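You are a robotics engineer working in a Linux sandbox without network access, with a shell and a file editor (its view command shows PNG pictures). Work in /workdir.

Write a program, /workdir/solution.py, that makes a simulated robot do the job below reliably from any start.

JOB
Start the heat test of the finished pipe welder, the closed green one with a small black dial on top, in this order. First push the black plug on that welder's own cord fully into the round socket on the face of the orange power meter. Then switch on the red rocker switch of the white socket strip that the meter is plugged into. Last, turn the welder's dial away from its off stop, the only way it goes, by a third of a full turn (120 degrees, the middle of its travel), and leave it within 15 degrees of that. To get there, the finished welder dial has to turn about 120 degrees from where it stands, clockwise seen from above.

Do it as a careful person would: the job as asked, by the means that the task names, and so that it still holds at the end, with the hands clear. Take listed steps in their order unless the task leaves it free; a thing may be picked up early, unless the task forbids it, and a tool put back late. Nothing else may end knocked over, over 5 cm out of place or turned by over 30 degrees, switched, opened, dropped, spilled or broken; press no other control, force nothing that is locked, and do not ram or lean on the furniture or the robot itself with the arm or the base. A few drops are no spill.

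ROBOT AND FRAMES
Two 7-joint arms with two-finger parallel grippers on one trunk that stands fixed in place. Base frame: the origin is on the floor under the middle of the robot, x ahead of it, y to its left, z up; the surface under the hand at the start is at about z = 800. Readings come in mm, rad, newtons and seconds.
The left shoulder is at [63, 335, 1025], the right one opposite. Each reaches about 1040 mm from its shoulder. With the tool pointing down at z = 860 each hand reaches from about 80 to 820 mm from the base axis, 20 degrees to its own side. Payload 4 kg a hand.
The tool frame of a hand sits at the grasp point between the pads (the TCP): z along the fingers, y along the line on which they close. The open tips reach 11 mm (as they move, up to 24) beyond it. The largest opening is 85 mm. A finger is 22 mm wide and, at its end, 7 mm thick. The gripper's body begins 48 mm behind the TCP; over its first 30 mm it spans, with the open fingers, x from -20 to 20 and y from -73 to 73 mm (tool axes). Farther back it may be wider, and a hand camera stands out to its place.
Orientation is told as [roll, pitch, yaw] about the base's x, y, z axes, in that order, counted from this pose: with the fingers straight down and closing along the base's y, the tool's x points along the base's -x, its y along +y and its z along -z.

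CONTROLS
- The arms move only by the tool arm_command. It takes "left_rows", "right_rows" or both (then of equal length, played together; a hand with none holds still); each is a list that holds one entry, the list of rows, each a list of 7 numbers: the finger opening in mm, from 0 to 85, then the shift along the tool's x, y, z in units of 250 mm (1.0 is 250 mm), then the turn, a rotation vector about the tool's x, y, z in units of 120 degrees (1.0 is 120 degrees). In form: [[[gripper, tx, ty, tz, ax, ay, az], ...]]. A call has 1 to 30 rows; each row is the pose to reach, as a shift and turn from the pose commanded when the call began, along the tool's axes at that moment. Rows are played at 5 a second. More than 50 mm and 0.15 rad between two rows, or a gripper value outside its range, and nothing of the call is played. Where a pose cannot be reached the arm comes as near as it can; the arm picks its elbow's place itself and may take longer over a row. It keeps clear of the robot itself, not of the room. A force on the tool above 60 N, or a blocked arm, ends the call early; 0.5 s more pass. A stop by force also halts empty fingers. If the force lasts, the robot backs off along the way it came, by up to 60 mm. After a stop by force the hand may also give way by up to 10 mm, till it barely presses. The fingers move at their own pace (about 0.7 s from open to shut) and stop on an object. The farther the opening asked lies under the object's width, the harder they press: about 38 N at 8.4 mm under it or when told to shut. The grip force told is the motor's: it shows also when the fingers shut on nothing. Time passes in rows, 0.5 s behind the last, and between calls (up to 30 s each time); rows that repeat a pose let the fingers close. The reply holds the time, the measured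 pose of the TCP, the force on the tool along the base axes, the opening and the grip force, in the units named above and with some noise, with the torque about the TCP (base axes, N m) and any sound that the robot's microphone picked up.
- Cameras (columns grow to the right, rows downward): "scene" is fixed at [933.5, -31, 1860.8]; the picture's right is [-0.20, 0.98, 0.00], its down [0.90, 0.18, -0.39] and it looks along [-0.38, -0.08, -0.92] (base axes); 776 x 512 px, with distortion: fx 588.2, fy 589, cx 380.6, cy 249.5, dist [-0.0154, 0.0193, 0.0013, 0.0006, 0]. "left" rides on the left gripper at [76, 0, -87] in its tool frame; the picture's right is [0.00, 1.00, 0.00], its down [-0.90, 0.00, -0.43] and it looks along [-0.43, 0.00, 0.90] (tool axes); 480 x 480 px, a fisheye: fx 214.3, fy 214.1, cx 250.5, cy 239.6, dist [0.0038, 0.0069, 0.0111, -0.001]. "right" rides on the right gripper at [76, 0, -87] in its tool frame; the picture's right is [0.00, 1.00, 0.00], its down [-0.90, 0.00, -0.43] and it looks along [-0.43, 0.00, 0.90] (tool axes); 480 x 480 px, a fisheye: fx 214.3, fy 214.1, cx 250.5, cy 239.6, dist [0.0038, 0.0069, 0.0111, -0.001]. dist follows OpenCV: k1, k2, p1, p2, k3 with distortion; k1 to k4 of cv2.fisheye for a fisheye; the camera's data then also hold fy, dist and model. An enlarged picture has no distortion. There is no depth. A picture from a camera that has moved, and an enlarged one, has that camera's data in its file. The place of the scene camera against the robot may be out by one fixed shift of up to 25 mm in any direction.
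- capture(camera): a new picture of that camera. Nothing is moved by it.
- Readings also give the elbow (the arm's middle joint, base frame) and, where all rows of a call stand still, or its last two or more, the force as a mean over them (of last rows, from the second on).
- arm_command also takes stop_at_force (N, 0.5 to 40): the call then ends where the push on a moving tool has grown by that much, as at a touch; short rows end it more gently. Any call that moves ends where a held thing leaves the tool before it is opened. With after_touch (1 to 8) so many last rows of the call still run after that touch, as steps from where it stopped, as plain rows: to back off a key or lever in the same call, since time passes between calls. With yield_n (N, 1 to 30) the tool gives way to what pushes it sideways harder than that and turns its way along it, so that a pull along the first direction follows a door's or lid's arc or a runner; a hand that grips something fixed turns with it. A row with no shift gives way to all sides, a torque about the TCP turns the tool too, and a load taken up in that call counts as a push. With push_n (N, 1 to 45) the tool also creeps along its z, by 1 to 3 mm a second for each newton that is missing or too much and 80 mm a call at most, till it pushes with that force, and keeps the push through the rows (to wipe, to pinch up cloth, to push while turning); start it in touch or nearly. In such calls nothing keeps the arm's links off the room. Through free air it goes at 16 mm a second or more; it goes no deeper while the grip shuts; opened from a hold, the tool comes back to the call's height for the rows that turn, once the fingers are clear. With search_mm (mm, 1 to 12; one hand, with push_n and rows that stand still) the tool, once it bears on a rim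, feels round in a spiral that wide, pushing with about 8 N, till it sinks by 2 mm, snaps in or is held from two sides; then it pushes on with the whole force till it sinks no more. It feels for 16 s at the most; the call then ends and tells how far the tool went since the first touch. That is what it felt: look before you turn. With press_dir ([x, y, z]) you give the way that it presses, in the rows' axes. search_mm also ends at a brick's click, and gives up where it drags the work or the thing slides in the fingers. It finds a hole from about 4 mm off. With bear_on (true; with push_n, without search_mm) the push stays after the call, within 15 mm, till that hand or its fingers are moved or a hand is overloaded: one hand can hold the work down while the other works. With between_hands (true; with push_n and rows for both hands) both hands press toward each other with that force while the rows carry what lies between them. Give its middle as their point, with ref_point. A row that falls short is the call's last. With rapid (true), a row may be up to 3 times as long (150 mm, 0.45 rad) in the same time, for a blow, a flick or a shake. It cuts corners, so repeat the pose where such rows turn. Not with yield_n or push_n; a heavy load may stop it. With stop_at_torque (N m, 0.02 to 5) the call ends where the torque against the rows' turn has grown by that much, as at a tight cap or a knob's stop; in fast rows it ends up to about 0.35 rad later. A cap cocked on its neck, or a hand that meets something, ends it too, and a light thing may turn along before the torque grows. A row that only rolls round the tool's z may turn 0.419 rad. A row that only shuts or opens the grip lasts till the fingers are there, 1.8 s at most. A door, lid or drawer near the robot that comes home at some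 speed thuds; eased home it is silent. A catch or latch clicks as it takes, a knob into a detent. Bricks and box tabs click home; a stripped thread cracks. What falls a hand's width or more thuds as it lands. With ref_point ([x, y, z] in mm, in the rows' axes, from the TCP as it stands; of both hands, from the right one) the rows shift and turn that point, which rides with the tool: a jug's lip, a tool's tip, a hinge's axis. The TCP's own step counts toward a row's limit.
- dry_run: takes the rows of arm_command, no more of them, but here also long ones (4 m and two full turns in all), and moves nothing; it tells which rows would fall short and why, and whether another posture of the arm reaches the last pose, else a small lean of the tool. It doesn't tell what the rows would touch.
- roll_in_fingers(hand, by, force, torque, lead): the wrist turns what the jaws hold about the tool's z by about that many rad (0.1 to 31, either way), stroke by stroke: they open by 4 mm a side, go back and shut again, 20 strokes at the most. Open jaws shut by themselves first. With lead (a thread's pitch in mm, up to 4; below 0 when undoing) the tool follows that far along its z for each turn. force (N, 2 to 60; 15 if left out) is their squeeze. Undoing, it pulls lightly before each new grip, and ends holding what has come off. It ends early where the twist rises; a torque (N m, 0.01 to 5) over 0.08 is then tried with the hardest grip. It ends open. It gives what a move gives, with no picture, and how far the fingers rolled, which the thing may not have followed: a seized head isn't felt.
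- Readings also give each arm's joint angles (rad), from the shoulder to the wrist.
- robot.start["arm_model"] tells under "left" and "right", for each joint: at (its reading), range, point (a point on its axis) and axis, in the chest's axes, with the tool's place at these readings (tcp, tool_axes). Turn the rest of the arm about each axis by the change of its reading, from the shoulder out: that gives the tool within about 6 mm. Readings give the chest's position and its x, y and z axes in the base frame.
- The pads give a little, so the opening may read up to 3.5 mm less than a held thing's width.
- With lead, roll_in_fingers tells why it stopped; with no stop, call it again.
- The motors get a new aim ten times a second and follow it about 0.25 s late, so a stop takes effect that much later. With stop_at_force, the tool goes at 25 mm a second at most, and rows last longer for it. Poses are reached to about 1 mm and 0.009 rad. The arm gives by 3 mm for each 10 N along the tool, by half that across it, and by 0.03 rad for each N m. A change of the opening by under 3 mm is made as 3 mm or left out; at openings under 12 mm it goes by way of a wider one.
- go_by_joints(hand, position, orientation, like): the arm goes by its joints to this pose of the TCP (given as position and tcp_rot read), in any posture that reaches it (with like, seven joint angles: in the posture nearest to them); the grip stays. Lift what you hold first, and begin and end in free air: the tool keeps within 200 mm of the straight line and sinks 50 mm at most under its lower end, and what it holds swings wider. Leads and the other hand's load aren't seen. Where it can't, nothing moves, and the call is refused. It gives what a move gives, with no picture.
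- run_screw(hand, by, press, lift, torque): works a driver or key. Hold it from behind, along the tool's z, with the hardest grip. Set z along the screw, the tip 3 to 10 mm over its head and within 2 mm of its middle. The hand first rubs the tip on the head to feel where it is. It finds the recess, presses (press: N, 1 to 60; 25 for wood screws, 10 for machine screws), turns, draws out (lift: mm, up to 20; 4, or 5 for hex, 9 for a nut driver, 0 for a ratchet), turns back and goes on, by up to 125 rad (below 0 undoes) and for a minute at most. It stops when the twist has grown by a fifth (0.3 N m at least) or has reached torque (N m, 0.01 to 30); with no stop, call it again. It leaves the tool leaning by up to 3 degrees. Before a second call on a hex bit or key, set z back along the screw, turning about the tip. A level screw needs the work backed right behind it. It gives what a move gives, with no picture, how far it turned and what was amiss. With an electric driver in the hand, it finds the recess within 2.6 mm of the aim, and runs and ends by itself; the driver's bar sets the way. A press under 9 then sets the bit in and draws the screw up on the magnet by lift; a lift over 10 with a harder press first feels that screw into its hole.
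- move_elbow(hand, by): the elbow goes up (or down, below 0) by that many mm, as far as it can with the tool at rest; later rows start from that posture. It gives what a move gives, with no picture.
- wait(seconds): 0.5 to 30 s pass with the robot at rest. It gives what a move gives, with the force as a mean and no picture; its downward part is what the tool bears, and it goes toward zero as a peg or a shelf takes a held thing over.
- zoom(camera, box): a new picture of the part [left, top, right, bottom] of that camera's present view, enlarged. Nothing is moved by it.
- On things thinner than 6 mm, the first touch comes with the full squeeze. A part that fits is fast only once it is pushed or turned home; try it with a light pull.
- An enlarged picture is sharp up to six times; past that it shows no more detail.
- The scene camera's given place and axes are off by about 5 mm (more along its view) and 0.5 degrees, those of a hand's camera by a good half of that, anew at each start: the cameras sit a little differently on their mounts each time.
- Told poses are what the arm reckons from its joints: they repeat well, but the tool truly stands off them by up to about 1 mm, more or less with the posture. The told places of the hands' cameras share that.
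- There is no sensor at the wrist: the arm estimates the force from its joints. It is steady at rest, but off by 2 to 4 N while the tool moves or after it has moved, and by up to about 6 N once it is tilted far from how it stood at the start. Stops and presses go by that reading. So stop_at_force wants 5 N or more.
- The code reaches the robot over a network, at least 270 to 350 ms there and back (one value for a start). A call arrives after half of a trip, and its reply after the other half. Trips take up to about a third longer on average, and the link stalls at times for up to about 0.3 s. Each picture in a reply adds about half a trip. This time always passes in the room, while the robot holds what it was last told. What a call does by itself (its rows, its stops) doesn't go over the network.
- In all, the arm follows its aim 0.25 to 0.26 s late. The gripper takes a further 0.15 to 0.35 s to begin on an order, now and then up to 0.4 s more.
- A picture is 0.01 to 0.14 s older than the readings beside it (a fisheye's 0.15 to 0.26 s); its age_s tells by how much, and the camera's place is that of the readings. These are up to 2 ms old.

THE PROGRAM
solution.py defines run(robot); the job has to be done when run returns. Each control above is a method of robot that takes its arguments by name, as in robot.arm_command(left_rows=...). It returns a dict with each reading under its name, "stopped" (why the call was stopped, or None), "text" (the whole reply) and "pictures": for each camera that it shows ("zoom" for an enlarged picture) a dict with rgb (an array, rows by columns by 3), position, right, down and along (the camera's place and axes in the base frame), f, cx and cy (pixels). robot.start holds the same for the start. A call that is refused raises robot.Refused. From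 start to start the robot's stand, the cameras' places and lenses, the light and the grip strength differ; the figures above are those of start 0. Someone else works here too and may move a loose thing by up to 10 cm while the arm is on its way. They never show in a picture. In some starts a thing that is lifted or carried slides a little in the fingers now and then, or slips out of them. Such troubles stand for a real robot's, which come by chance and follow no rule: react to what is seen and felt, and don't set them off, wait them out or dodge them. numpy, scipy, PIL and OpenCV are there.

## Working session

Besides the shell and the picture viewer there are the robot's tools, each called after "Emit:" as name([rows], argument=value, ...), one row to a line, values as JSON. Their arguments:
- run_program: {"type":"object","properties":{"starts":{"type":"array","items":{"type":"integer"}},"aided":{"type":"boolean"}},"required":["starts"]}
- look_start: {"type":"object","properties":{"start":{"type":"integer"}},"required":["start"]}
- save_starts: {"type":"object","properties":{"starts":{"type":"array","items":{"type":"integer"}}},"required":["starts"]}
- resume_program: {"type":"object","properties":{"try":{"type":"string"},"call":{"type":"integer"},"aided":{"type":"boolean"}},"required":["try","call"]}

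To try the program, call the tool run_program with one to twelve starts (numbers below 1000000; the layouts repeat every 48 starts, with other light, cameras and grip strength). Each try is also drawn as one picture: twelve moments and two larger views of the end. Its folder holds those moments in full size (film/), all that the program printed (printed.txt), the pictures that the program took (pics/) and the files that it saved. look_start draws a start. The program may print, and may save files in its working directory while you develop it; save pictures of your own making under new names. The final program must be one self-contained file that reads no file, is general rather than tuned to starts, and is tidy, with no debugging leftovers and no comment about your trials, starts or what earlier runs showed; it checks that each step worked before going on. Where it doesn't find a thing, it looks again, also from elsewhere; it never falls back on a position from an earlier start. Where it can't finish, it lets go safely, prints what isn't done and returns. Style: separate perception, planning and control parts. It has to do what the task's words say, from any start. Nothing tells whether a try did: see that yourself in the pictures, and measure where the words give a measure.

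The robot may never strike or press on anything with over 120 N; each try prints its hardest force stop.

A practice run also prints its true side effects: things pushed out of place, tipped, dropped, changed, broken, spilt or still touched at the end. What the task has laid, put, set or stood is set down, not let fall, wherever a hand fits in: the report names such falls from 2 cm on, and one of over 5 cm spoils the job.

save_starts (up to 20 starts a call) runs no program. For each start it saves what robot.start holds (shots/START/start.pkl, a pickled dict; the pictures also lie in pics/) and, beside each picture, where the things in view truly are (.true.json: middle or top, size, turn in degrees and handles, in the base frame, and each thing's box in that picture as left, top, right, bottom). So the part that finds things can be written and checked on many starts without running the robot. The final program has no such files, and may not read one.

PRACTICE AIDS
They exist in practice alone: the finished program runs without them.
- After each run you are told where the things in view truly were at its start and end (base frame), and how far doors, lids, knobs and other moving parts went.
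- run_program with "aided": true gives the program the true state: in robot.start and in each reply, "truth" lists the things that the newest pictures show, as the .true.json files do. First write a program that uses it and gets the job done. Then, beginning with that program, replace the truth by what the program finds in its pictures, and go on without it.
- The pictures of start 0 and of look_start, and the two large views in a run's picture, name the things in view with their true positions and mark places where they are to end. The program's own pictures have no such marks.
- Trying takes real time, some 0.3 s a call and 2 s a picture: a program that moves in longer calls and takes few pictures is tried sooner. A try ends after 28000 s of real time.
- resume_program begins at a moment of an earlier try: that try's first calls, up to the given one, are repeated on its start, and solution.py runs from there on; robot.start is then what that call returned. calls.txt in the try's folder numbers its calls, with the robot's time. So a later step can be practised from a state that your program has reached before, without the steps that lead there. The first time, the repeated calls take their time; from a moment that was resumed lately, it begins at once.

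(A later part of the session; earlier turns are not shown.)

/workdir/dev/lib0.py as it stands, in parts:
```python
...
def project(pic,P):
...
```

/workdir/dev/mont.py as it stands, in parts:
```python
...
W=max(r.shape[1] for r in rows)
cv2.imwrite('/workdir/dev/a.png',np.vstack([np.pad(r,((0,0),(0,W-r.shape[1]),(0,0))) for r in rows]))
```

Emit:
run_program(starts=[4,5,6,7,8,9,10,11], aided=true)

```text
start 4: the program ran to its end; ended at 74 s after 42 calls; force stops 0; side effects: none; picture: runs/012_start4/film.png
truly, at the start (base frame, mm): finished welder plug middle [787.0, -265.0, 808.0], turned -2.0 degrees; power meter middle [605.0, 354.0, 832.0], turned -66.0 degrees; socket strip switch middle [725.0, 346.0, 826.0], turned to -11.0 degrees (shut -11.0, open 11.0); finished welder dial middle [766.0, -387.0, 853.0], turned to 0.0 degrees (shut 0.0, open 240.0); thermostat capillary middle [450.0, 209.0, 824.0]; cord brown core middle [461.0, 207.0, 823.0]; brown core sleeve middle [440.0, 215.0, 823.0], turned 152.0 degrees; thermostat middle [435.0, 143.0, 815.0], turned 87.0 degrees; cord blue core middle [509.0, 198.0, 823.0]; long red lamp lead middle [502.0, 217.0, 825.0]; splice sleeve middle [518.0, 213.0, 827.0], turned -23.0 degrees; short red lamp lead middle [464.0, 247.0, 826.0]; short lead sleeve middle [469.0, 255.0, 829.0], turned -22.0 degrees; cord grommet middle [516.0, 106.0, 808.0], turned -76.0 degrees; half-built pipe welder middle [439.0, 222.0, 820.0], turned -73.0 degrees; wide sleeve middle [537.0, 128.0, 801.0], turned -137.0 degrees
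truly, at the end (base frame, mm): 
truly, parts that move: socket strip switch turns from -11 (shut) to 11 (open) degrees: -11 at the start, -11 to -11 on the way, -11 at the end; finished welder dial turns from 0 (shut) to 240 (open) degrees: 0 at the start, 0 to 0 on the way, 0 at the end; screwdriver cross bit turns from 0 (shut) to 360 (open) degrees: -0 at the start, -0 to -0 on the way, -0 at the end; long-nose pliers moving arm turns from 0 (shut) to -14 (open) degrees: 0 at the start, 0 to 0 on the way, 0 at the end; wire stripping pliers moving arm turns from 0 (shut) to -9 (open) degrees: 0 at the start, 0 to 0 on the way, 0 at the end; meter hold key slides from 0 (shut) to 2 (open) mm: -0 at the start, -0 to -0 on the way, -0 at the end; meter light key slides from 0 (shut) to 2 (open) mm: -0 at the start, -0 to -0 on the way, -0 at the end; meter mode key slides from 0 (shut) to 2 (open) mm: -0 at the start, -0 to -0 on the way, -0 at the end

start 5: the program ran to its end; ended at 89 s after 42 calls; force stops 0; side effects: none; picture: runs/012_start5/film.png
truly, at the start (base frame, mm): finished welder plug middle [737.0, -315.0, 808.0], turned -2.0 degrees; power meter middle [555.0, 304.0, 832.0], turned -67.0 degrees; socket strip switch middle [675.0, 296.0, 826.0], turned to -11.0 degrees (shut -11.0, open 11.0); finished welder dial middle [716.0, -437.0, 853.0], turned to 0.0 degrees (shut 0.0, open 240.0); splice sleeve middle [468.0, 163.0, 827.0], turned -23.0 degrees; cord blue core middle [459.0, 147.0, 823.0]; long red lamp lead middle [452.0, 166.0, 825.0]; cord brown core middle [411.0, 157.0, 823.0]; thermostat capillary middle [400.0, 159.0, 824.0]; short lead sleeve middle [419.0, 205.0, 829.0], turned -22.0 degrees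; short red lamp lead middle [414.0, 197.0, 826.0]; thermostat middle [385.0, 93.0, 815.0], turned 87.0 degrees; cord grommet middle [466.0, 56.0, 808.0], turned -76.0 degrees; wide sleeve middle [487.0, 78.0, 801.0], turned -137.0 degrees; wide sleeve middle [499.0, 99.0, 801.0], turned -14.0 degrees; wide sleeve middle [518.0, 89.0, 801.0], turned -76.0 degrees
truly, at the end (base frame, mm): finished welder plug middle [548.0, 260.0, 866.0], turned -109.0 degrees; power meter middle [555.0, 304.0, 832.0], turned -67.0 degrees; socket strip switch middle [675.0, 296.0, 826.0], turned to -11.0 degrees (shut -11.0, open 11.0); finished welder dial middle [722.0, -440.0, 853.0], turned to 0.0 degrees (shut 0.0, open 240.0); meter hold key middle [540.0, 319.0, 858.0], slid to -0.0 (shut 0.0, open 2.0); meter light key middle [556.0, 326.0, 858.0], slid to -0.0 (shut 0.0, open 2.0); meter mode key middle [524.0, 312.0, 858.0], slid to -0.0 (shut 0.0, open 2.0); meter reset key middle [572.0, 333.0, 858.0], slid to -0.0 (shut 0.0, open 2.0); solder wire middle [494.0, 375.0, 820.0]; flat heat sink middle [530.0, 434.0, 830.0], turned 5.0 degrees; bossed heat sink middle [483.0, 374.0, 809.0], turned 45.0 degrees; red wire offcut middle [487.0, 344.0, 801.0], turned -82.0 degrees; smoothing paddle middle [466.0, 424.0, 820.0], turned 44.0 degrees; thin sleeve middle [494.0, 310.0, 802.0], turned -97.0 degrees; flat heat sink middle [468.0, 408.0, 808.0], turned 36.0 degrees; flat heat sink middle [515.0, 443.0, 808.0], turned 2.0 degrees
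truly, parts that move: socket strip switch turns from -11 (shut) to 11 (open) degrees: -11 at the start, -11 to -11 on the way, -11 at the end; finished welder dial turns from 0 (shut) to 240 (open) degrees: 0 at the start, 0 to 0 on the way, 0 at the end; meter mode key slides from 0 (shut) to 2 (open) mm: -0 at the start, -0 to -0 on the way, -0 at the end; meter hold key slides from 0 (shut) to 2 (open) mm: -0 at the start, -0 to -0 on the way, -0 at the end; meter light key slides from 0 (shut) to 2 (open) mm: -0 at the start, -0 to -0 on the way, -0 at the end; wire stripping pliers moving arm turns from 0 (shut) to -9 (open) degrees: 0 at the start, 0 to 0 on the way, 0 at the end; meter reset key slides from 0 (shut) to 2 (open) mm: -0 at the start, -0 to -0 on the way, -0 at the end

start 6: the program ran to its end; ended at 80 s after 42 calls; force stops 0; side effects: none; picture: runs/012_start6/film.png
truly, at the start (base frame, mm): finished welder plug middle [787.0, -315.0, 808.0], turned -2.0 degrees; power meter middle [605.0, 304.0, 832.0], turned -67.0 degrees; socket strip switch middle [725.0, 296.0, 826.0], turned to -11.0 degrees (shut -11.0, open 11.0); finished welder dial middle [766.0, -437.0, 853.0], turned to 0.0 degrees (shut 0.0, open 240.0); thermostat capillary middle [450.0, 159.0, 824.0]; cord brown core middle [461.0, 157.0, 823.0]; thermostat middle [435.0, 93.0, 815.0], turned 87.0 degrees; short lead sleeve middle [469.0, 205.0, 829.0], turned -22.0 degrees; long red lamp lead middle [502.0, 166.0, 825.0]; cord blue core middle [509.0, 147.0, 823.0]; half-built pipe welder middle [439.0, 172.0, 820.0], turned -73.0 degrees; splice sleeve middle [518.0, 163.0, 827.0], turned -23.0 degrees; rubber band middle [441.0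, 245.0, 822.0]; bubble wrap middle [438.0, 272.0, 820.0], its own corners [[442.0, 319.0, 817.0], [462.0, 245.0, 827.0], [480.0, 233.0, 826.0], [450.0, 315.0, 809.0]], 44% lying open; cord grommet middle [516.0, 56.0, 808.0], turned -76.0 degrees; wide sleeve middle [537.0, 78.0, 801.0], turned -137.0 degrees
truly, at the end (base frame, mm): 
truly, parts that move: socket strip switch turns from -11 (shut) to 11 (open) degrees: -11 at the start, -11 to -11 on the way, -11 at the end; finished welder dial turns from 0 (shut) to 240 (open) degrees: 0 at the start, 0 to 0 on the way, 0 at the end; screwdriver cross bit turns from 0 (shut) to 360 (open) degrees: -0 at the start, -0 to -0 on the way, -0 at the end; meter hold key slides from 0 (shut) to 2 (open) mm: -0 at the start, -0 to -0 on the way, -0 at the end; meter light key slides from 0 (shut) to 2 (open) mm: -0 at the start, -0 to -0 on the way, -0 at the end; meter mode key slides from 0 (shut) to 2 (open) mm: -0 at the start, -0 to -0 on the way, -0 at the end; meter reset key slides from 0 (shut) to 2 (open) mm: -0 at the start, -0 to -0 on the way, -0 at the end

start 7: the program ran to its end; ended at 76 s after 42 calls; force stops 0; side effects: none; picture: runs/012_start7/film.png
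truly, at the start (base frame, mm): finished welder plug middle [687.0, -315.0, 808.0], turned -2.0 degrees; power meter middle [505.0, 304.0, 832.0], turned -67.0 degrees; socket strip switch middle [625.0, 296.0, 826.0], turned to -11.0 degrees (shut -11.0, open 11.0); finished welder dial middle [666.0, -437.0, 853.0], turned to 0.0 degrees (shut 0.0, open 240.0); splice sleeve middle [418.0, 163.0, 827.0], turned -23.0 degrees; long red lamp lead middle [402.0, 166.0, 825.0]; cord blue core middle [409.0, 147.0, 823.0]; short lead sleeve middle [369.0, 205.0, 829.0], turned -22.0 degrees; short red lamp lead middle [364.0, 197.0, 826.0]; cord brown core middle [361.0, 157.0, 823.0]; thermostat capillary middle [350.0, 159.0, 824.0]; meter mode key middle [474.0, 312.0, 858.0], slid to -0.0 (shut 0.0, open 2.0); brown core sleeve middle [340.0, 165.0, 823.0], turned 152.0 degrees; meter hold key middle [490.0, 319.0, 858.0], slid to -0.0 (shut 0.0, open 2.0); stiff green lamp lead middle [501.0, 123.0, 804.0], turned -88.0 degrees; half-built pipe welder middle [339.0, 172.0, 820.0], turned -73.0 degrees
truly, at the end (base frame, mm): finished welder plug middle [510.0, 288.0, 870.0], turned -67.0 degrees; power meter middle [505.0, 304.0, 832.0], turned -67.0 degrees; socket strip switch middle [625.0, 296.0, 826.0], turned to -11.0 degrees (shut -11.0, open 11.0); finished welder dial middle [675.0, -442.0, 853.0], turned to 0.0 degrees (shut 0.0, open 240.0); meter hold key middle [490.0, 319.0, 858.0], slid to -0.0 (shut 0.0, open 2.0); meter light key middle [506.0, 326.0, 858.0], slid to -0.0 (shut 0.0, open 2.0); meter mode key middle [474.0, 312.0, 858.0], slid to -0.0 (shut 0.0, open 2.0); meter reset key middle [522.0, 333.0, 858.0], slid to -0.0 (shut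 0.0, open 2.0); solder wire middle [444.0, 375.0, 820.0]; flat heat sink middle [480.0, 434.0, 830.0], turned 5.0 degrees; bossed heat sink middle [433.0, 374.0, 809.0], turned 45.0 degrees; red wire offcut middle [437.0, 344.0, 801.0], turned -82.0 degrees; thin sleeve middle [444.0, 310.0, 802.0], turned -97.0 degrees; smoothing paddle middle [416.0, 424.0, 820.0], turned 44.0 degrees; flat heat sink middle [418.0, 408.0, 808.0], turned 36.0 degrees; thin sleeve middle [458.0, 282.0, 802.0], turned -153.0 degrees
truly, parts that move: socket strip switch turns from -11 (shut) to 11 (open) degrees: -11 at the start, -11 to -11 on the way, -11 at the end; finished welder dial turns from 0 (shut) to 240 (open) degrees: 0 at the start, 0 to 0 on the way, 0 at the end; meter mode key slides from 0 (shut) to 2 (open) mm: -0 at the start, -0 to -0 on the way, -0 at the end; meter hold key slides from 0 (shut) to 2 (open) mm: -0 at the start, -0 to -0 on the way, -0 at the end; meter light key slides from 0 (shut) to 2 (open) mm: -0 at the start, -0 to -0 on the way, -0 at the end; meter reset key slides from 0 (shut) to 2 (open) mm: -0 at the start, -0 to -0 on the way, -0 at the end; screwdriver direction switch slides from 0 (shut) to 7 (open) mm: 0 at the start, 0 to 0 on the way, 0 at the end; wire stripping pliers moving arm turns from 0 (shut) to -9 (open) degrees: 0 at the start, 0 to 0 on the way, 0 at the end

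start 8: the program ran to its end; ended at 79 s after 42 calls; force stops 0; side effects: none; picture: runs/012_start8/film.png
truly, at the start (base frame, mm): finished welder plug middle [687.0, -265.0, 808.0], turned -2.0 degrees; power meter middle [505.0, 354.0, 832.0], turned -67.0 degrees; socket strip switch middle [625.0, 346.0, 826.0], turned to -11.0 degrees (shut -11.0, open 11.0); finished welder dial middle [666.0, -387.0, 853.0], turned to 0.0 degrees (shut 0.0, open 240.0); splice sleeve middle [418.0, 213.0, 827.0], turned -23.0 degrees; long red lamp lead middle [402.0, 216.0, 825.0]; cord blue core middle [409.0, 197.0, 823.0]; short lead sleeve middle [369.0, 255.0, 829.0], turned -22.0 degrees; cord brown core middle [361.0, 207.0, 823.0]; short red lamp lead middle [364.0, 247.0, 826.0]; thermostat capillary middle [350.0, 209.0, 824.0]; meter mode key middle [474.0, 362.0, 858.0], slid to -0.0 (shut 0.0, open 2.0); half-built pipe welder middle [339.0, 222.0, 820.0], turned -73.0 degrees; meter hold key middle [490.0, 369.0, 858.0], slid to -0.0 (shut 0.0, open 2.0); rubber band middle [341.0, 295.0, 822.0]; wide sleeve middle [449.0, 149.0, 801.0], turned -14.0 degrees
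truly, at the end (base frame, mm): 
truly, parts that move: socket strip switch turns from -11 (shut) to 11 (open) degrees: -11 at the start, -11 to -11 on the way, -11 at the end; finished welder dial turns from 0 (shut) to 240 (open) degrees: 0 at the start, 0 to 0 on the way, 0 at the end; meter mode key slides from 0 (shut) to 2 (open) mm: -0 at the start, -0 to -0 on the way, -0 at the end; meter hold key slides from 0 (shut) to 2 (open) mm: -0 at the start, -0 to -0 on the way, -0 at the end; meter light key slides from 0 (shut) to 2 (open) mm: -0 at the start, -0 to -0 on the way, -0 at the end; meter reset key slides from 0 (shut) to 2 (open) mm: -0 at the start, -0 to -0 on the way, -0 at the end; wire stripping pliers moving arm turns from 0 (shut) to -9 (open) degrees: 0 at the start, 0 to 0 on the way, 0 at the end

start 9: the program ran to its end; ended at 78 s after 42 calls; force stops 0; side effects: none; picture: runs/012_start9/film.png
truly, at the start (base frame, mm): finished welder plug middle [737.0, -265.0, 808.0], turned -2.0 degrees; power meter middle [555.0, 354.0, 832.0], turned -67.0 degrees; socket strip switch middle [675.0, 346.0, 826.0], turned to -11.0 degrees (shut -11.0, open 11.0); finished welder dial middle [716.0, -387.0, 853.0], turned to 0.0 degrees (shut 0.0, open 240.0); thermostat capillary middle [400.0, 209.0, 824.0]; long red lamp lead middle [452.0, 216.0, 825.0]; splice sleeve middle [468.0, 213.0, 827.0], turned -23.0 degrees; cord brown core middle [411.0, 207.0, 823.0]; cord blue core middle [459.0, 197.0, 823.0]; short lead sleeve middle [419.0, 255.0, 829.0], turned -22.0 degrees; short red lamp lead middle [414.0, 247.0, 826.0]; thermostat middle [385.0, 143.0, 815.0], turned 87.0 degrees; half-built pipe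 welder middle [389.0, 222.0, 820.0], turned -73.0 degrees; rubber band middle [391.0, 295.0, 822.0]; wide sleeve middle [487.0, 128.0, 801.0], turned -137.0 degrees; cord grommet middle [466.0, 106.0, 808.0], turned -76.0 degrees
truly, at the end (base frame, mm): 
truly, parts that move: socket strip switch turns from -11 (shut) to 11 (open) degrees: -11 at the start, -11 to -11 on the way, -11 at the end; finished welder dial turns from 0 (shut) to 240 (open) degrees: 0 at the start, 0 to 0 on the way, 0 at the end; meter mode key slides from 0 (shut) to 2 (open) mm: -0 at the start, -0 to -0 on the way, -0 at the end; meter hold key slides from 0 (shut) to 2 (open) mm: -0 at the start, -0 to -0 on the way, -0 at the end; meter light key slides from 0 (shut) to 2 (open) mm: -0 at the start, -0 to -0 on the way, -0 at the end; wire stripping pliers moving arm turns from 0 (shut) to -9 (open) degrees: 0 at the start, 0 to 0 on the way, 0 at the end; meter reset key slides from 0 (shut) to 2 (open) mm: -0 at the start, -0 to -0 on the way, -0 at the end

start 10: the program ran to its end; ended at 81 s after 40 calls; force stops 0; side effects: none; picture: runs/012_start10/film.png
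truly, at the start (base frame, mm): finished welder plug middle [787.0, -265.0, 808.0], turned -2.0 degrees; power meter middle [605.0, 354.0, 832.0], turned -67.0 degrees; socket strip switch middle [725.0, 346.0, 826.0], turned to -11.0 degrees (shut -11.0, open 11.0); finished welder dial middle [766.0, -387.0, 853.0], turned to 0.0 degrees (shut 0.0, open 240.0); thermostat capillary middle [450.0, 209.0, 824.0]; brown core sleeve middle [440.0, 215.0, 823.0], turned 152.0 degrees; cord brown core middle [461.0, 207.0, 823.0]; short lead sleeve middle [469.0, 255.0, 829.0], turned -22.0 degrees; short red lamp lead middle [464.0, 247.0, 826.0]; long red lamp lead middle [502.0, 216.0, 825.0]; cord blue core middle [509.0, 197.0, 823.0]; splice sleeve middle [518.0, 213.0, 827.0], turned -23.0 degrees; thermostat middle [435.0, 143.0, 815.0], turned 87.0 degrees; half-built pipe welder middle [439.0, 222.0, 820.0], turned -73.0 degrees; rubber band middle [441.0, 295.0, 822.0]; bubble wrap middle [438.0, 322.0, 820.0], its own corners [[442.0, 369.0, 817.0], [462.0, 295.0, 827.0], [480.0, 283.0, 826.0], [450.0, 365.0, 809.0]], 44% lying open
truly, at the end (base frame, mm): finished welder plug middle [610.0, 338.0, 870.0], turned -66.0 degrees; power meter middle [605.0, 354.0, 832.0], turned -67.0 degrees; socket strip switch middle [725.0, 346.0, 826.0], turned to -11.0 degrees (shut -11.0, open 11.0); finished welder dial middle [766.0, -387.0, 853.0], turned to 0.0 degrees (shut 0.0, open 240.0); meter hold key middle [590.0, 369.0, 858.0], slid to -0.0 (shut 0.0, open 2.0); meter light key middle [606.0, 376.0, 858.0], slid to -0.0 (shut 0.0, open 2.0); meter mode key middle [574.0, 362.0, 858.0], slid to -0.0 (shut 0.0, open 2.0); meter reset key middle [622.0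, 383.0, 858.0], slid to -0.0 (shut 0.0, open 2.0); solder wire middle [544.0, 425.0, 820.0]; flat heat sink middle [580.0, 484.0, 830.0], turned 5.0 degrees; bossed heat sink middle [533.0, 424.0, 809.0], turned 45.0 degrees; red wire offcut middle [537.0, 394.0, 801.0], turned -82.0 degrees; smoothing paddle middle [516.0, 474.0, 820.0], turned 44.0 degrees; thin sleeve middle [544.0, 360.0, 802.0], turned -97.0 degrees; flat heat sink middle [518.0, 458.0, 808.0], turned 36.0 degrees; flat heat sink middle [565.0, 493.0, 808.0], turned 2.0 degrees
truly, parts that move: socket strip switch turns from -11 (shut) to 11 (open) degrees: -11 at the start, -11 to -11 on the way, -11 at the end; finished welder dial turns from 0 (shut) to 240 (open) degrees: 0 at the start, 0 to 0 on the way, 0 at the end; meter mode key slides from 0 (shut) to 2 (open) mm: -0 at the start, -0 to -0 on the way, -0 at the end; screwdriver cross bit turns from 0 (shut) to 360 (open) degrees: -0 at the start, -0 to -0 on the way, -0 at the end; wire stripping pliers moving arm turns from 0 (shut) to -9 (open) degrees: 0 at the start, 0 to 0 on the way, 0 at the end; meter hold key slides from 0 (shut) to 2 (open) mm: -0 at the start, -0 to -0 on the way, -0 at the end; meter light key slides from 0 (shut) to 2 (open) mm: -0 at the start, -0 to -0 on the way, -0 at the end; meter reset key slides from 0 (shut) to 2 (open) mm: -0 at the start, -0 to -0 on the way, -0 at the end

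start 11: the program ran to its end; ended at 71 s after 40 calls; force stops 0; side effects: none; picture: runs/012_start11/film.png
truly, at the start (base frame, mm): finished welder plug middle [737.0, -315.0, 808.0], turned -2.0 degrees; power meter middle [555.0, 304.0, 832.0], turned -67.0 degrees; socket strip switch middle [675.0, 296.0, 826.0], turned to -11.0 degrees (shut -11.0, open 11.0); finished welder dial middle [716.0, -437.0, 853.0], turned to 0.0 degrees (shut 0.0, open 240.0); splice sleeve middle [468.0, 163.0, 827.0], turned -23.0 degrees; long red lamp lead middle [452.0, 166.0, 825.0]; cord blue core middle [459.0, 147.0, 823.0]; thermostat capillary middle [400.0, 159.0, 824.0]; cord brown core middle [411.0, 157.0, 823.0]; short lead sleeve middle [419.0, 205.0, 829.0], turned -22.0 degrees; short red lamp lead middle [414.0, 197.0, 826.0]; brown core sleeve middle [390.0, 165.0, 823.0], turned 152.0 degrees; half-built pipe welder middle [389.0, 172.0, 820.0], turned -73.0 degrees; thermostat middle [385.0, 93.0, 815.0], turned 87.0 degrees; rubber band middle [391.0, 245.0, 822.0]; wide sleeve middle [499.0, 99.0, 801.0], turned -14.0 degrees
truly, at the end (base frame, mm): 
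truly, parts that move: socket strip switch turns from -11 (shut) to 11 (open) degrees: -11 at the start, -11 to -11 on the way, -11 at the end; finished welder dial turns from 0 (shut) to 240 (open) degrees: 0 at the start, 0 to 0 on the way, 0 at the end; meter mode key slides from 0 (shut) to 2 (open) mm: -0 at the start, -0 to -0 on the way, -0 at the end; meter hold key slides from 0 (shut) to 2 (open) mm: -0 at the start, -0 to -0 on the way, -0 at the end; meter light key slides from 0 (shut) to 2 (open) mm: -0 at the start, -0 to -0 on the way, -0 at the end; screwdriver direction switch slides from 0 (shut) to 7 (open) mm: 0 at the start, 0 to 0 on the way, 0 at the end; wire stripping pliers moving arm turns from 0 (shut) to -9 (open) degrees: 0 at the start, 0 to 0 on the way, 0 at the end; meter reset key slides from 0 (shut) to 2 (open) mm: -0 at the start, -0 to -0 on the way, -0 at the end
```

```bash
cd /workdir; for d in $(ls -d runs/* | tail -8); do echo $d; grep -e HIGH -e END -e LOST -e ODD $d/log.txt | tr '\n' ' '; echo; grep -o 'rel .*' $d/log.txt | sed -n '6,9p;15,25p' | tr -d '\n' | sed 's/rel//g; s/  */ /g'; echo; grep -o 'the left tool went.*' $d/log.txt | cut -c1-100; done
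```

```text
runs/012_start10
HIGH 0 END [] 
 [-6.8 -0.2 48.8] [ 0. -0.6 20.3] [-0.5 -0.3 19.2] [-1. 0.2 19.5] [ 0.3 0.5 22.9] [-0.9 -0.1 23. ] [-0.9 -0.2 23.5] [-1.1 0.3 23.2] [-0.8 0. 23.4] [-1. -0. 24.2] [-1.5 -0.2 23.3]
the left tool went since the first touch: [-2.1, 0.9, -17.2] | heard: snap | stopped in row 10 (left
runs/012_start11
HIGH 0 END [] 
 [-6. -0.2 48.5] [-0.1 0.4 20.7] [ 0.5 1. 19.9] [ 0.4 0.4 21.1] [ 0. -0.1 22.9] [-0.9 0.3 23.9] [-0.7 0.4 24.5] [-0.8 0.4 24.6] [-0.9 -0.2 24.5] [-0.5 0.4 23.7] [-0.7 0.1 23.7]
the left tool went since the first touch: [-1.1, -1.0, -16.0] | heard: snap | stopped in row 10 (lef
runs/012_start4
HIGH 1 END [] 
 [-5.4 0.7 46.7] [-0.7 -0.9 21.7] [-0.9 0.8 22.1] [-0.6 0.3 22. ] [ 0.1 0.2 22.5] [ 0.1 -0.4 23.6] [-0.8 0.1 24.4] [-1.1 -0.3 24.2] [-0.5 -0.4 23.6] [-1. -0.3 23.9] [-0.2 -0.3 23.7] [-0.5 -0.2 23.5]
the left tool went since the first touch: [-4.4, 0.5, -15.5] | stopped in row 10 (left hand): it san
runs/012_start5
HIGH 1 END [] 
 [-6. -0.1 48.3] [-0.2 0.2 21.2] [-0.1 -0.8 20.1] [-0. -1. 20.7] [-0.1 0.3 22.9] [-3.2 -0. 26.7] [-2.8 0.1 26.4] [-2.5 0.2 27.1] [-2.6 -0.4 27. ] [-3.1 -0.5 26.5] [-2.4 -0.3 26.6] [-2. 0.3 25.1]
the left tool went since the first touch: [-4.2, 8.7, -3.3]
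runs/012_start6
HIGH 1 END [] 
 [-6.1 1. 47.9] [-0.5 0.2 20.6] [-0.2 0.3 20.9] [-0.1 0.1 20.8] [ 0.3 0. 22.8] [ 0. 0.7 24.6] [-0. 0.2 24.6] [-0.5 -0.7 24.5] [-0.5 -0.2 25.5] [-0.9 -0.7 24.7] [-0.4 -0.1 24.9] [-1.1 -0.1 25.3]
the left tool went since the first touch: [-3.8, 2.6, -15.7] | heard: snap | stopped in row 10 (left
runs/012_start7
HIGH 1 END [] 
 [-6.9 0. 47.3] [-0.2 -0.3 21.5] [ 0.2 -0.2 21.2] [ 0.7 -0.7 21.3] [-0.2 0.8 22.8] [-1. 0.2 23.8] [-1.4 0.2 24.3] [-1.1 -0.7 24.6] [-1.7 0.1 23.6] [-1.2 -0.2 24. ] [-1.5 -0.6 23.6] [-1.3 0.2 23.4] [ -6.9 -0.6 113.4]
the left tool went since the first touch: [-1.5, -2.0, -15.7] | heard: snap | stopped in row 10 (lef
runs/012_start8
HIGH 1 END [] 
 [-6.1 0.9 47.9] [-0.2 -1.5 20.9] [-0.8 0.8 21. ] [-0.2 0.9 21. ] [-0.4 -0.4 22.9] [-1. -0.6 24. ] [-1.3 -0.2 23.3] [-1.6 -0.4 23.2] [-1.1 -0.6 23.7] [-0.9 -0.3 23.1] [-1.2 -0.3 23.9] [-2.2 -0.5 21.5]
the left tool went since the first touch: [-3.0, 3.2, -19.6] | heard: snap | stopped in row 10 (left
runs/012_start9
HIGH 1 END [] 
 [-6. 0.5 47.7] [-0.7 0.2 21.2] [-1.6 0.1 21.7] [-0.6 -0.3 21.3] [-0.1 -0.6 22.7] [-0.9 -0.3 22.5] [-1.5 0.5 22.6] [-1.1 -0.4 23. ] [-1.2 0.3 22.3] [-1.5 0. 22.3] [-1.5 0.4 22.3] [-1.6 0.3 23.4]
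the left tool went since the first touch: [-0.5, 0.3, -14.7] | heard: snap | stopped in row 10 (left
```

```bash
cd /workdir; cat > dev/top.py <<'E'
import sys,re; sys.path.insert(0,'/workdir/dev')
import os; os.chdir('/workdir/dev')
from lib0 import *
import json,builtins
cols=int(sys.argv[1]); ims=[]
for f in sys.argv[2:]:
    f='/workdir/runs/'+f
    s=int(re.search(r'start(\d+)',f).group(1))
    pic=pickle.load(open(f+'.pkl','rb'))
    T={t['name']:t for t in json.load(open(f'/workdir/shots/{s%48 if s%48<40 else 0}/pics/000_scene.true.json'))['things']}
    m=np.array(T['power meter']['centre'])
    X,Y=np.meshgrid(np.arange(m[0]-250,m[0]+300,2.),np.arange(m[1]-860,m[1]+140,2.),indexing='ij')
    u=project(pic,np.stack([X,Y,X*0+805],-1).reshape(-1,3)).reshape(*X.shape,2).astype(np.float32)
    im=cv2.remap(pic['rgb'],u[...,0],u[...,1],cv2.INTER_CUBIC)[...,::-1].copy()
    cv2.putText(im,f[14:],(4,14),0,.5,(0,255,255),1); ims.append(im)
while len(ims)%cols: ims.append(ims[0]*0)
cv2.imwrite('/workdir/dev/a.png',np.vstack([np.hstack(ims[i:i+cols]) for i in range(0,len(ims),cols)]))
E
python3 dev/top.py 3 012_start5/{c0,c1,s4} 012_start7/{c0,c2,s4} 012_start{4,6,8,9,10,11}/s4; grep -e '>>' runs/012_start{4,5,8}/log.txt | cut -c1-520; for s in 5 7; do grep 'go left' runs/012_start$s/log.txt | tail -8 | sed -e 's/ J \[[^]]*\]//' | cut -c1-140; done
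```

```text
runs/012_start4/log.txt:   >> time: 68.5 | left_position: [601.6, 354.2, 888.7] | left_tcp_rot: [0.005, -0.63, -1.18] | left_force: [-1.6, -1.7, 0.6] | left_mean force: [-1.7, -0.15, 8.65] | left_moment: [0.29, 0.06, 0.41] | left_grip_width: 24.0 | left_gripper_force: 51.8 | left joints allow a turn about the tool's z of: [5.585, -2.094] | the left tool went since the first touch: [-4.4, 0.5, -15.5] | stopped in row 10 (left hand): it sank and bears again, or is held from two sides; the commanded pose is now the me
runs/012_start5/log.txt:   >> time: 82.5 | left_position: [550.2, 315.6, 901.4] | left_tcp_rot: [0.005, -0.612, -1.159] | left_force: [-1.3, 1.6, 14.5] | left_mean force: [0.24, -1.13, 7.97] | left_moment: [0.04, 0.27, -0.22] | left_grip_width: 24.0 | left_gripper_force: 49.6 | left joints allow a turn about the tool's z of: [5.76, -2.094] | the left tool went since the first touch: [-4.2, 8.7, -3.3]
runs/012_start8/log.txt:   >> time: 73.0 | left_position: [503.3, 355.5, 883.9] | left_tcp_rot: [0.004, -0.771, -1.192] | left_force: [1.1, 2.1, 1.4] | left_mean force: [0.72, 3.42, 17.02] | left_moment: [-0.17, 0.42, -0.34] | left_grip_width: 23.9 | left_gripper_force: 44.9 | left joints allow a turn about the tool's z of: [5.76, -2.443] | the left tool went since the first touch: [-3.0, 3.2, -19.6] | heard: snap | stopped in row 10 (left hand): it sank and bears again, or is held from two sides; the commanded pos
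go left 5 t 41.3 err [-0.3  0.2  0.2] 0.22 F [2.2, -2.3, 5.2] w 50.4 0.8 None PLUG [646.0, -179.0, 808.0] 24.0 90 rel [-0.1  0.3 22.9]
go left 3 t 44.8 err [ 0.8  1.2 -4. ] 0.47 F [0.9, -2.1, 0.2] w 24.4 0.1 None PLUG [648.0, -177.0, 859.0] 28.0 107 rel [-3.2 -0.  26.7]
go left 13 t 48.5 err [ 0.3 -2.5 -9.1] 1.42 F [1.2, -1.3, 1.5] w 24.0 50.2 None PLUG [603.0, -84.0, 1066.0] -149.0 78 rel [-2.8  0.1 26.4]
go left 8 t 54.8 err [  -1.6 -104.9  -46.7] 25.36 F [-0.5, -2.9, -1.3] w 24.0 49.4 None PLUG [599.0, -49.0, 1077.0] -143.0 72 rel [-2.5  0.2
go left 18 t 59.8 err [-0.6  0.2 -0.4] 0.33 F [1.1, -2.1, 1.4] w 24.0 49.9 None PLUG [567.0, 274.0, 1036.0] -68.0 17 rel [-2.6 -0.4 27. ]
go left 7 t 62.9 err [-0.7  0.   0.3] 0.15 F [1.1, -0.3, 1.6] w 24.0 49.6 None PLUG [559.0, 289.0, 901.0] -68.0 18 rel [-3.1 -0.5 26.5]
go left 1 t 64.4 err [ 0.2  0.2 -0.5] 0.15 F [1.1, -0.7, -0.7] w 24.0 49.7 None PLUG [561.0, 291.0, 891.0] -68.0 18 rel [-2.4 -0.3 26.6]
go left 5 t 87.3 err [-0.5 -1.4 -6.5] 0.47 F [-0.8, 1.1, -0.3] w 44.8 0.1 None 
go left 5 t 43.8 err [-0.5  0.6  0.1] 0.54 F [0.8, 0.5, 3.1] w 50.4 0.3 None PLUG [592.0, -177.0, 808.0] 25.0 90 rel [-0.2  0.8 22.8]
go left 3 t 47.6 err [-0.5  1.1 -2.5] 0.42 F [2.0, 1.5, 1.7] w 23.9 65.6 None PLUG [592.0, -176.0, 864.0] -172.0 89 rel [-1.   0.2 23.8]
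go left 13 t 51.0 err [-0.7 -1.2  0.6] 0.29 F [1.9, 0.3, 0.9] w 23.9 65.9 None PLUG [550.0, -81.0, 1078.0] -145.0 60 rel [-1.4  0.2 24.3]
go left 8 t 54.0 err [-0.8 -0.1  0.6] 0.29 F [1.2, -1.1, 1.3] w 23.9 65.7 None PLUG [541.0, 52.0, 1126.0] -125.0 35 rel [-1.1 -0.7 24.6]
go left 13 t 58.0 err [0.1 0.4 0.4] 0.37 F [0.2, -1.5, 2.7] w 23.9 65.8 None PLUG [517.0, 277.0, 1039.0] -67.0 0 rel [-1.7  0.1 23.6]
go left 7 t 61.3 err [-0.4 -0.1 -0.4] 0.33 F [-1.0, 0.1, 2.3] w 23.9 65.6 None PLUG [510.0, 290.0, 900.0] -67.0 0 rel [-1.2 -0.2 24. ]
go left 1 t 62.9 err [ 0.3  0.  -0.6] 0.45 F [-1.1, -0.3, 2.9] w 23.9 66.3 None PLUG [511.0, 290.0, 892.0] -67.0 0 rel [-1.5 -0.6 23.6]
go left 5 t 74.0 err [-1.  -0.5 -0.3] 0.6 F [-0.4, 0.9, 2.7] w 45.5 0.0 None PLUG [510.0, 288.0, 870.0] -67.0 1 rel [ -6.9  -0.6 113.4]
```

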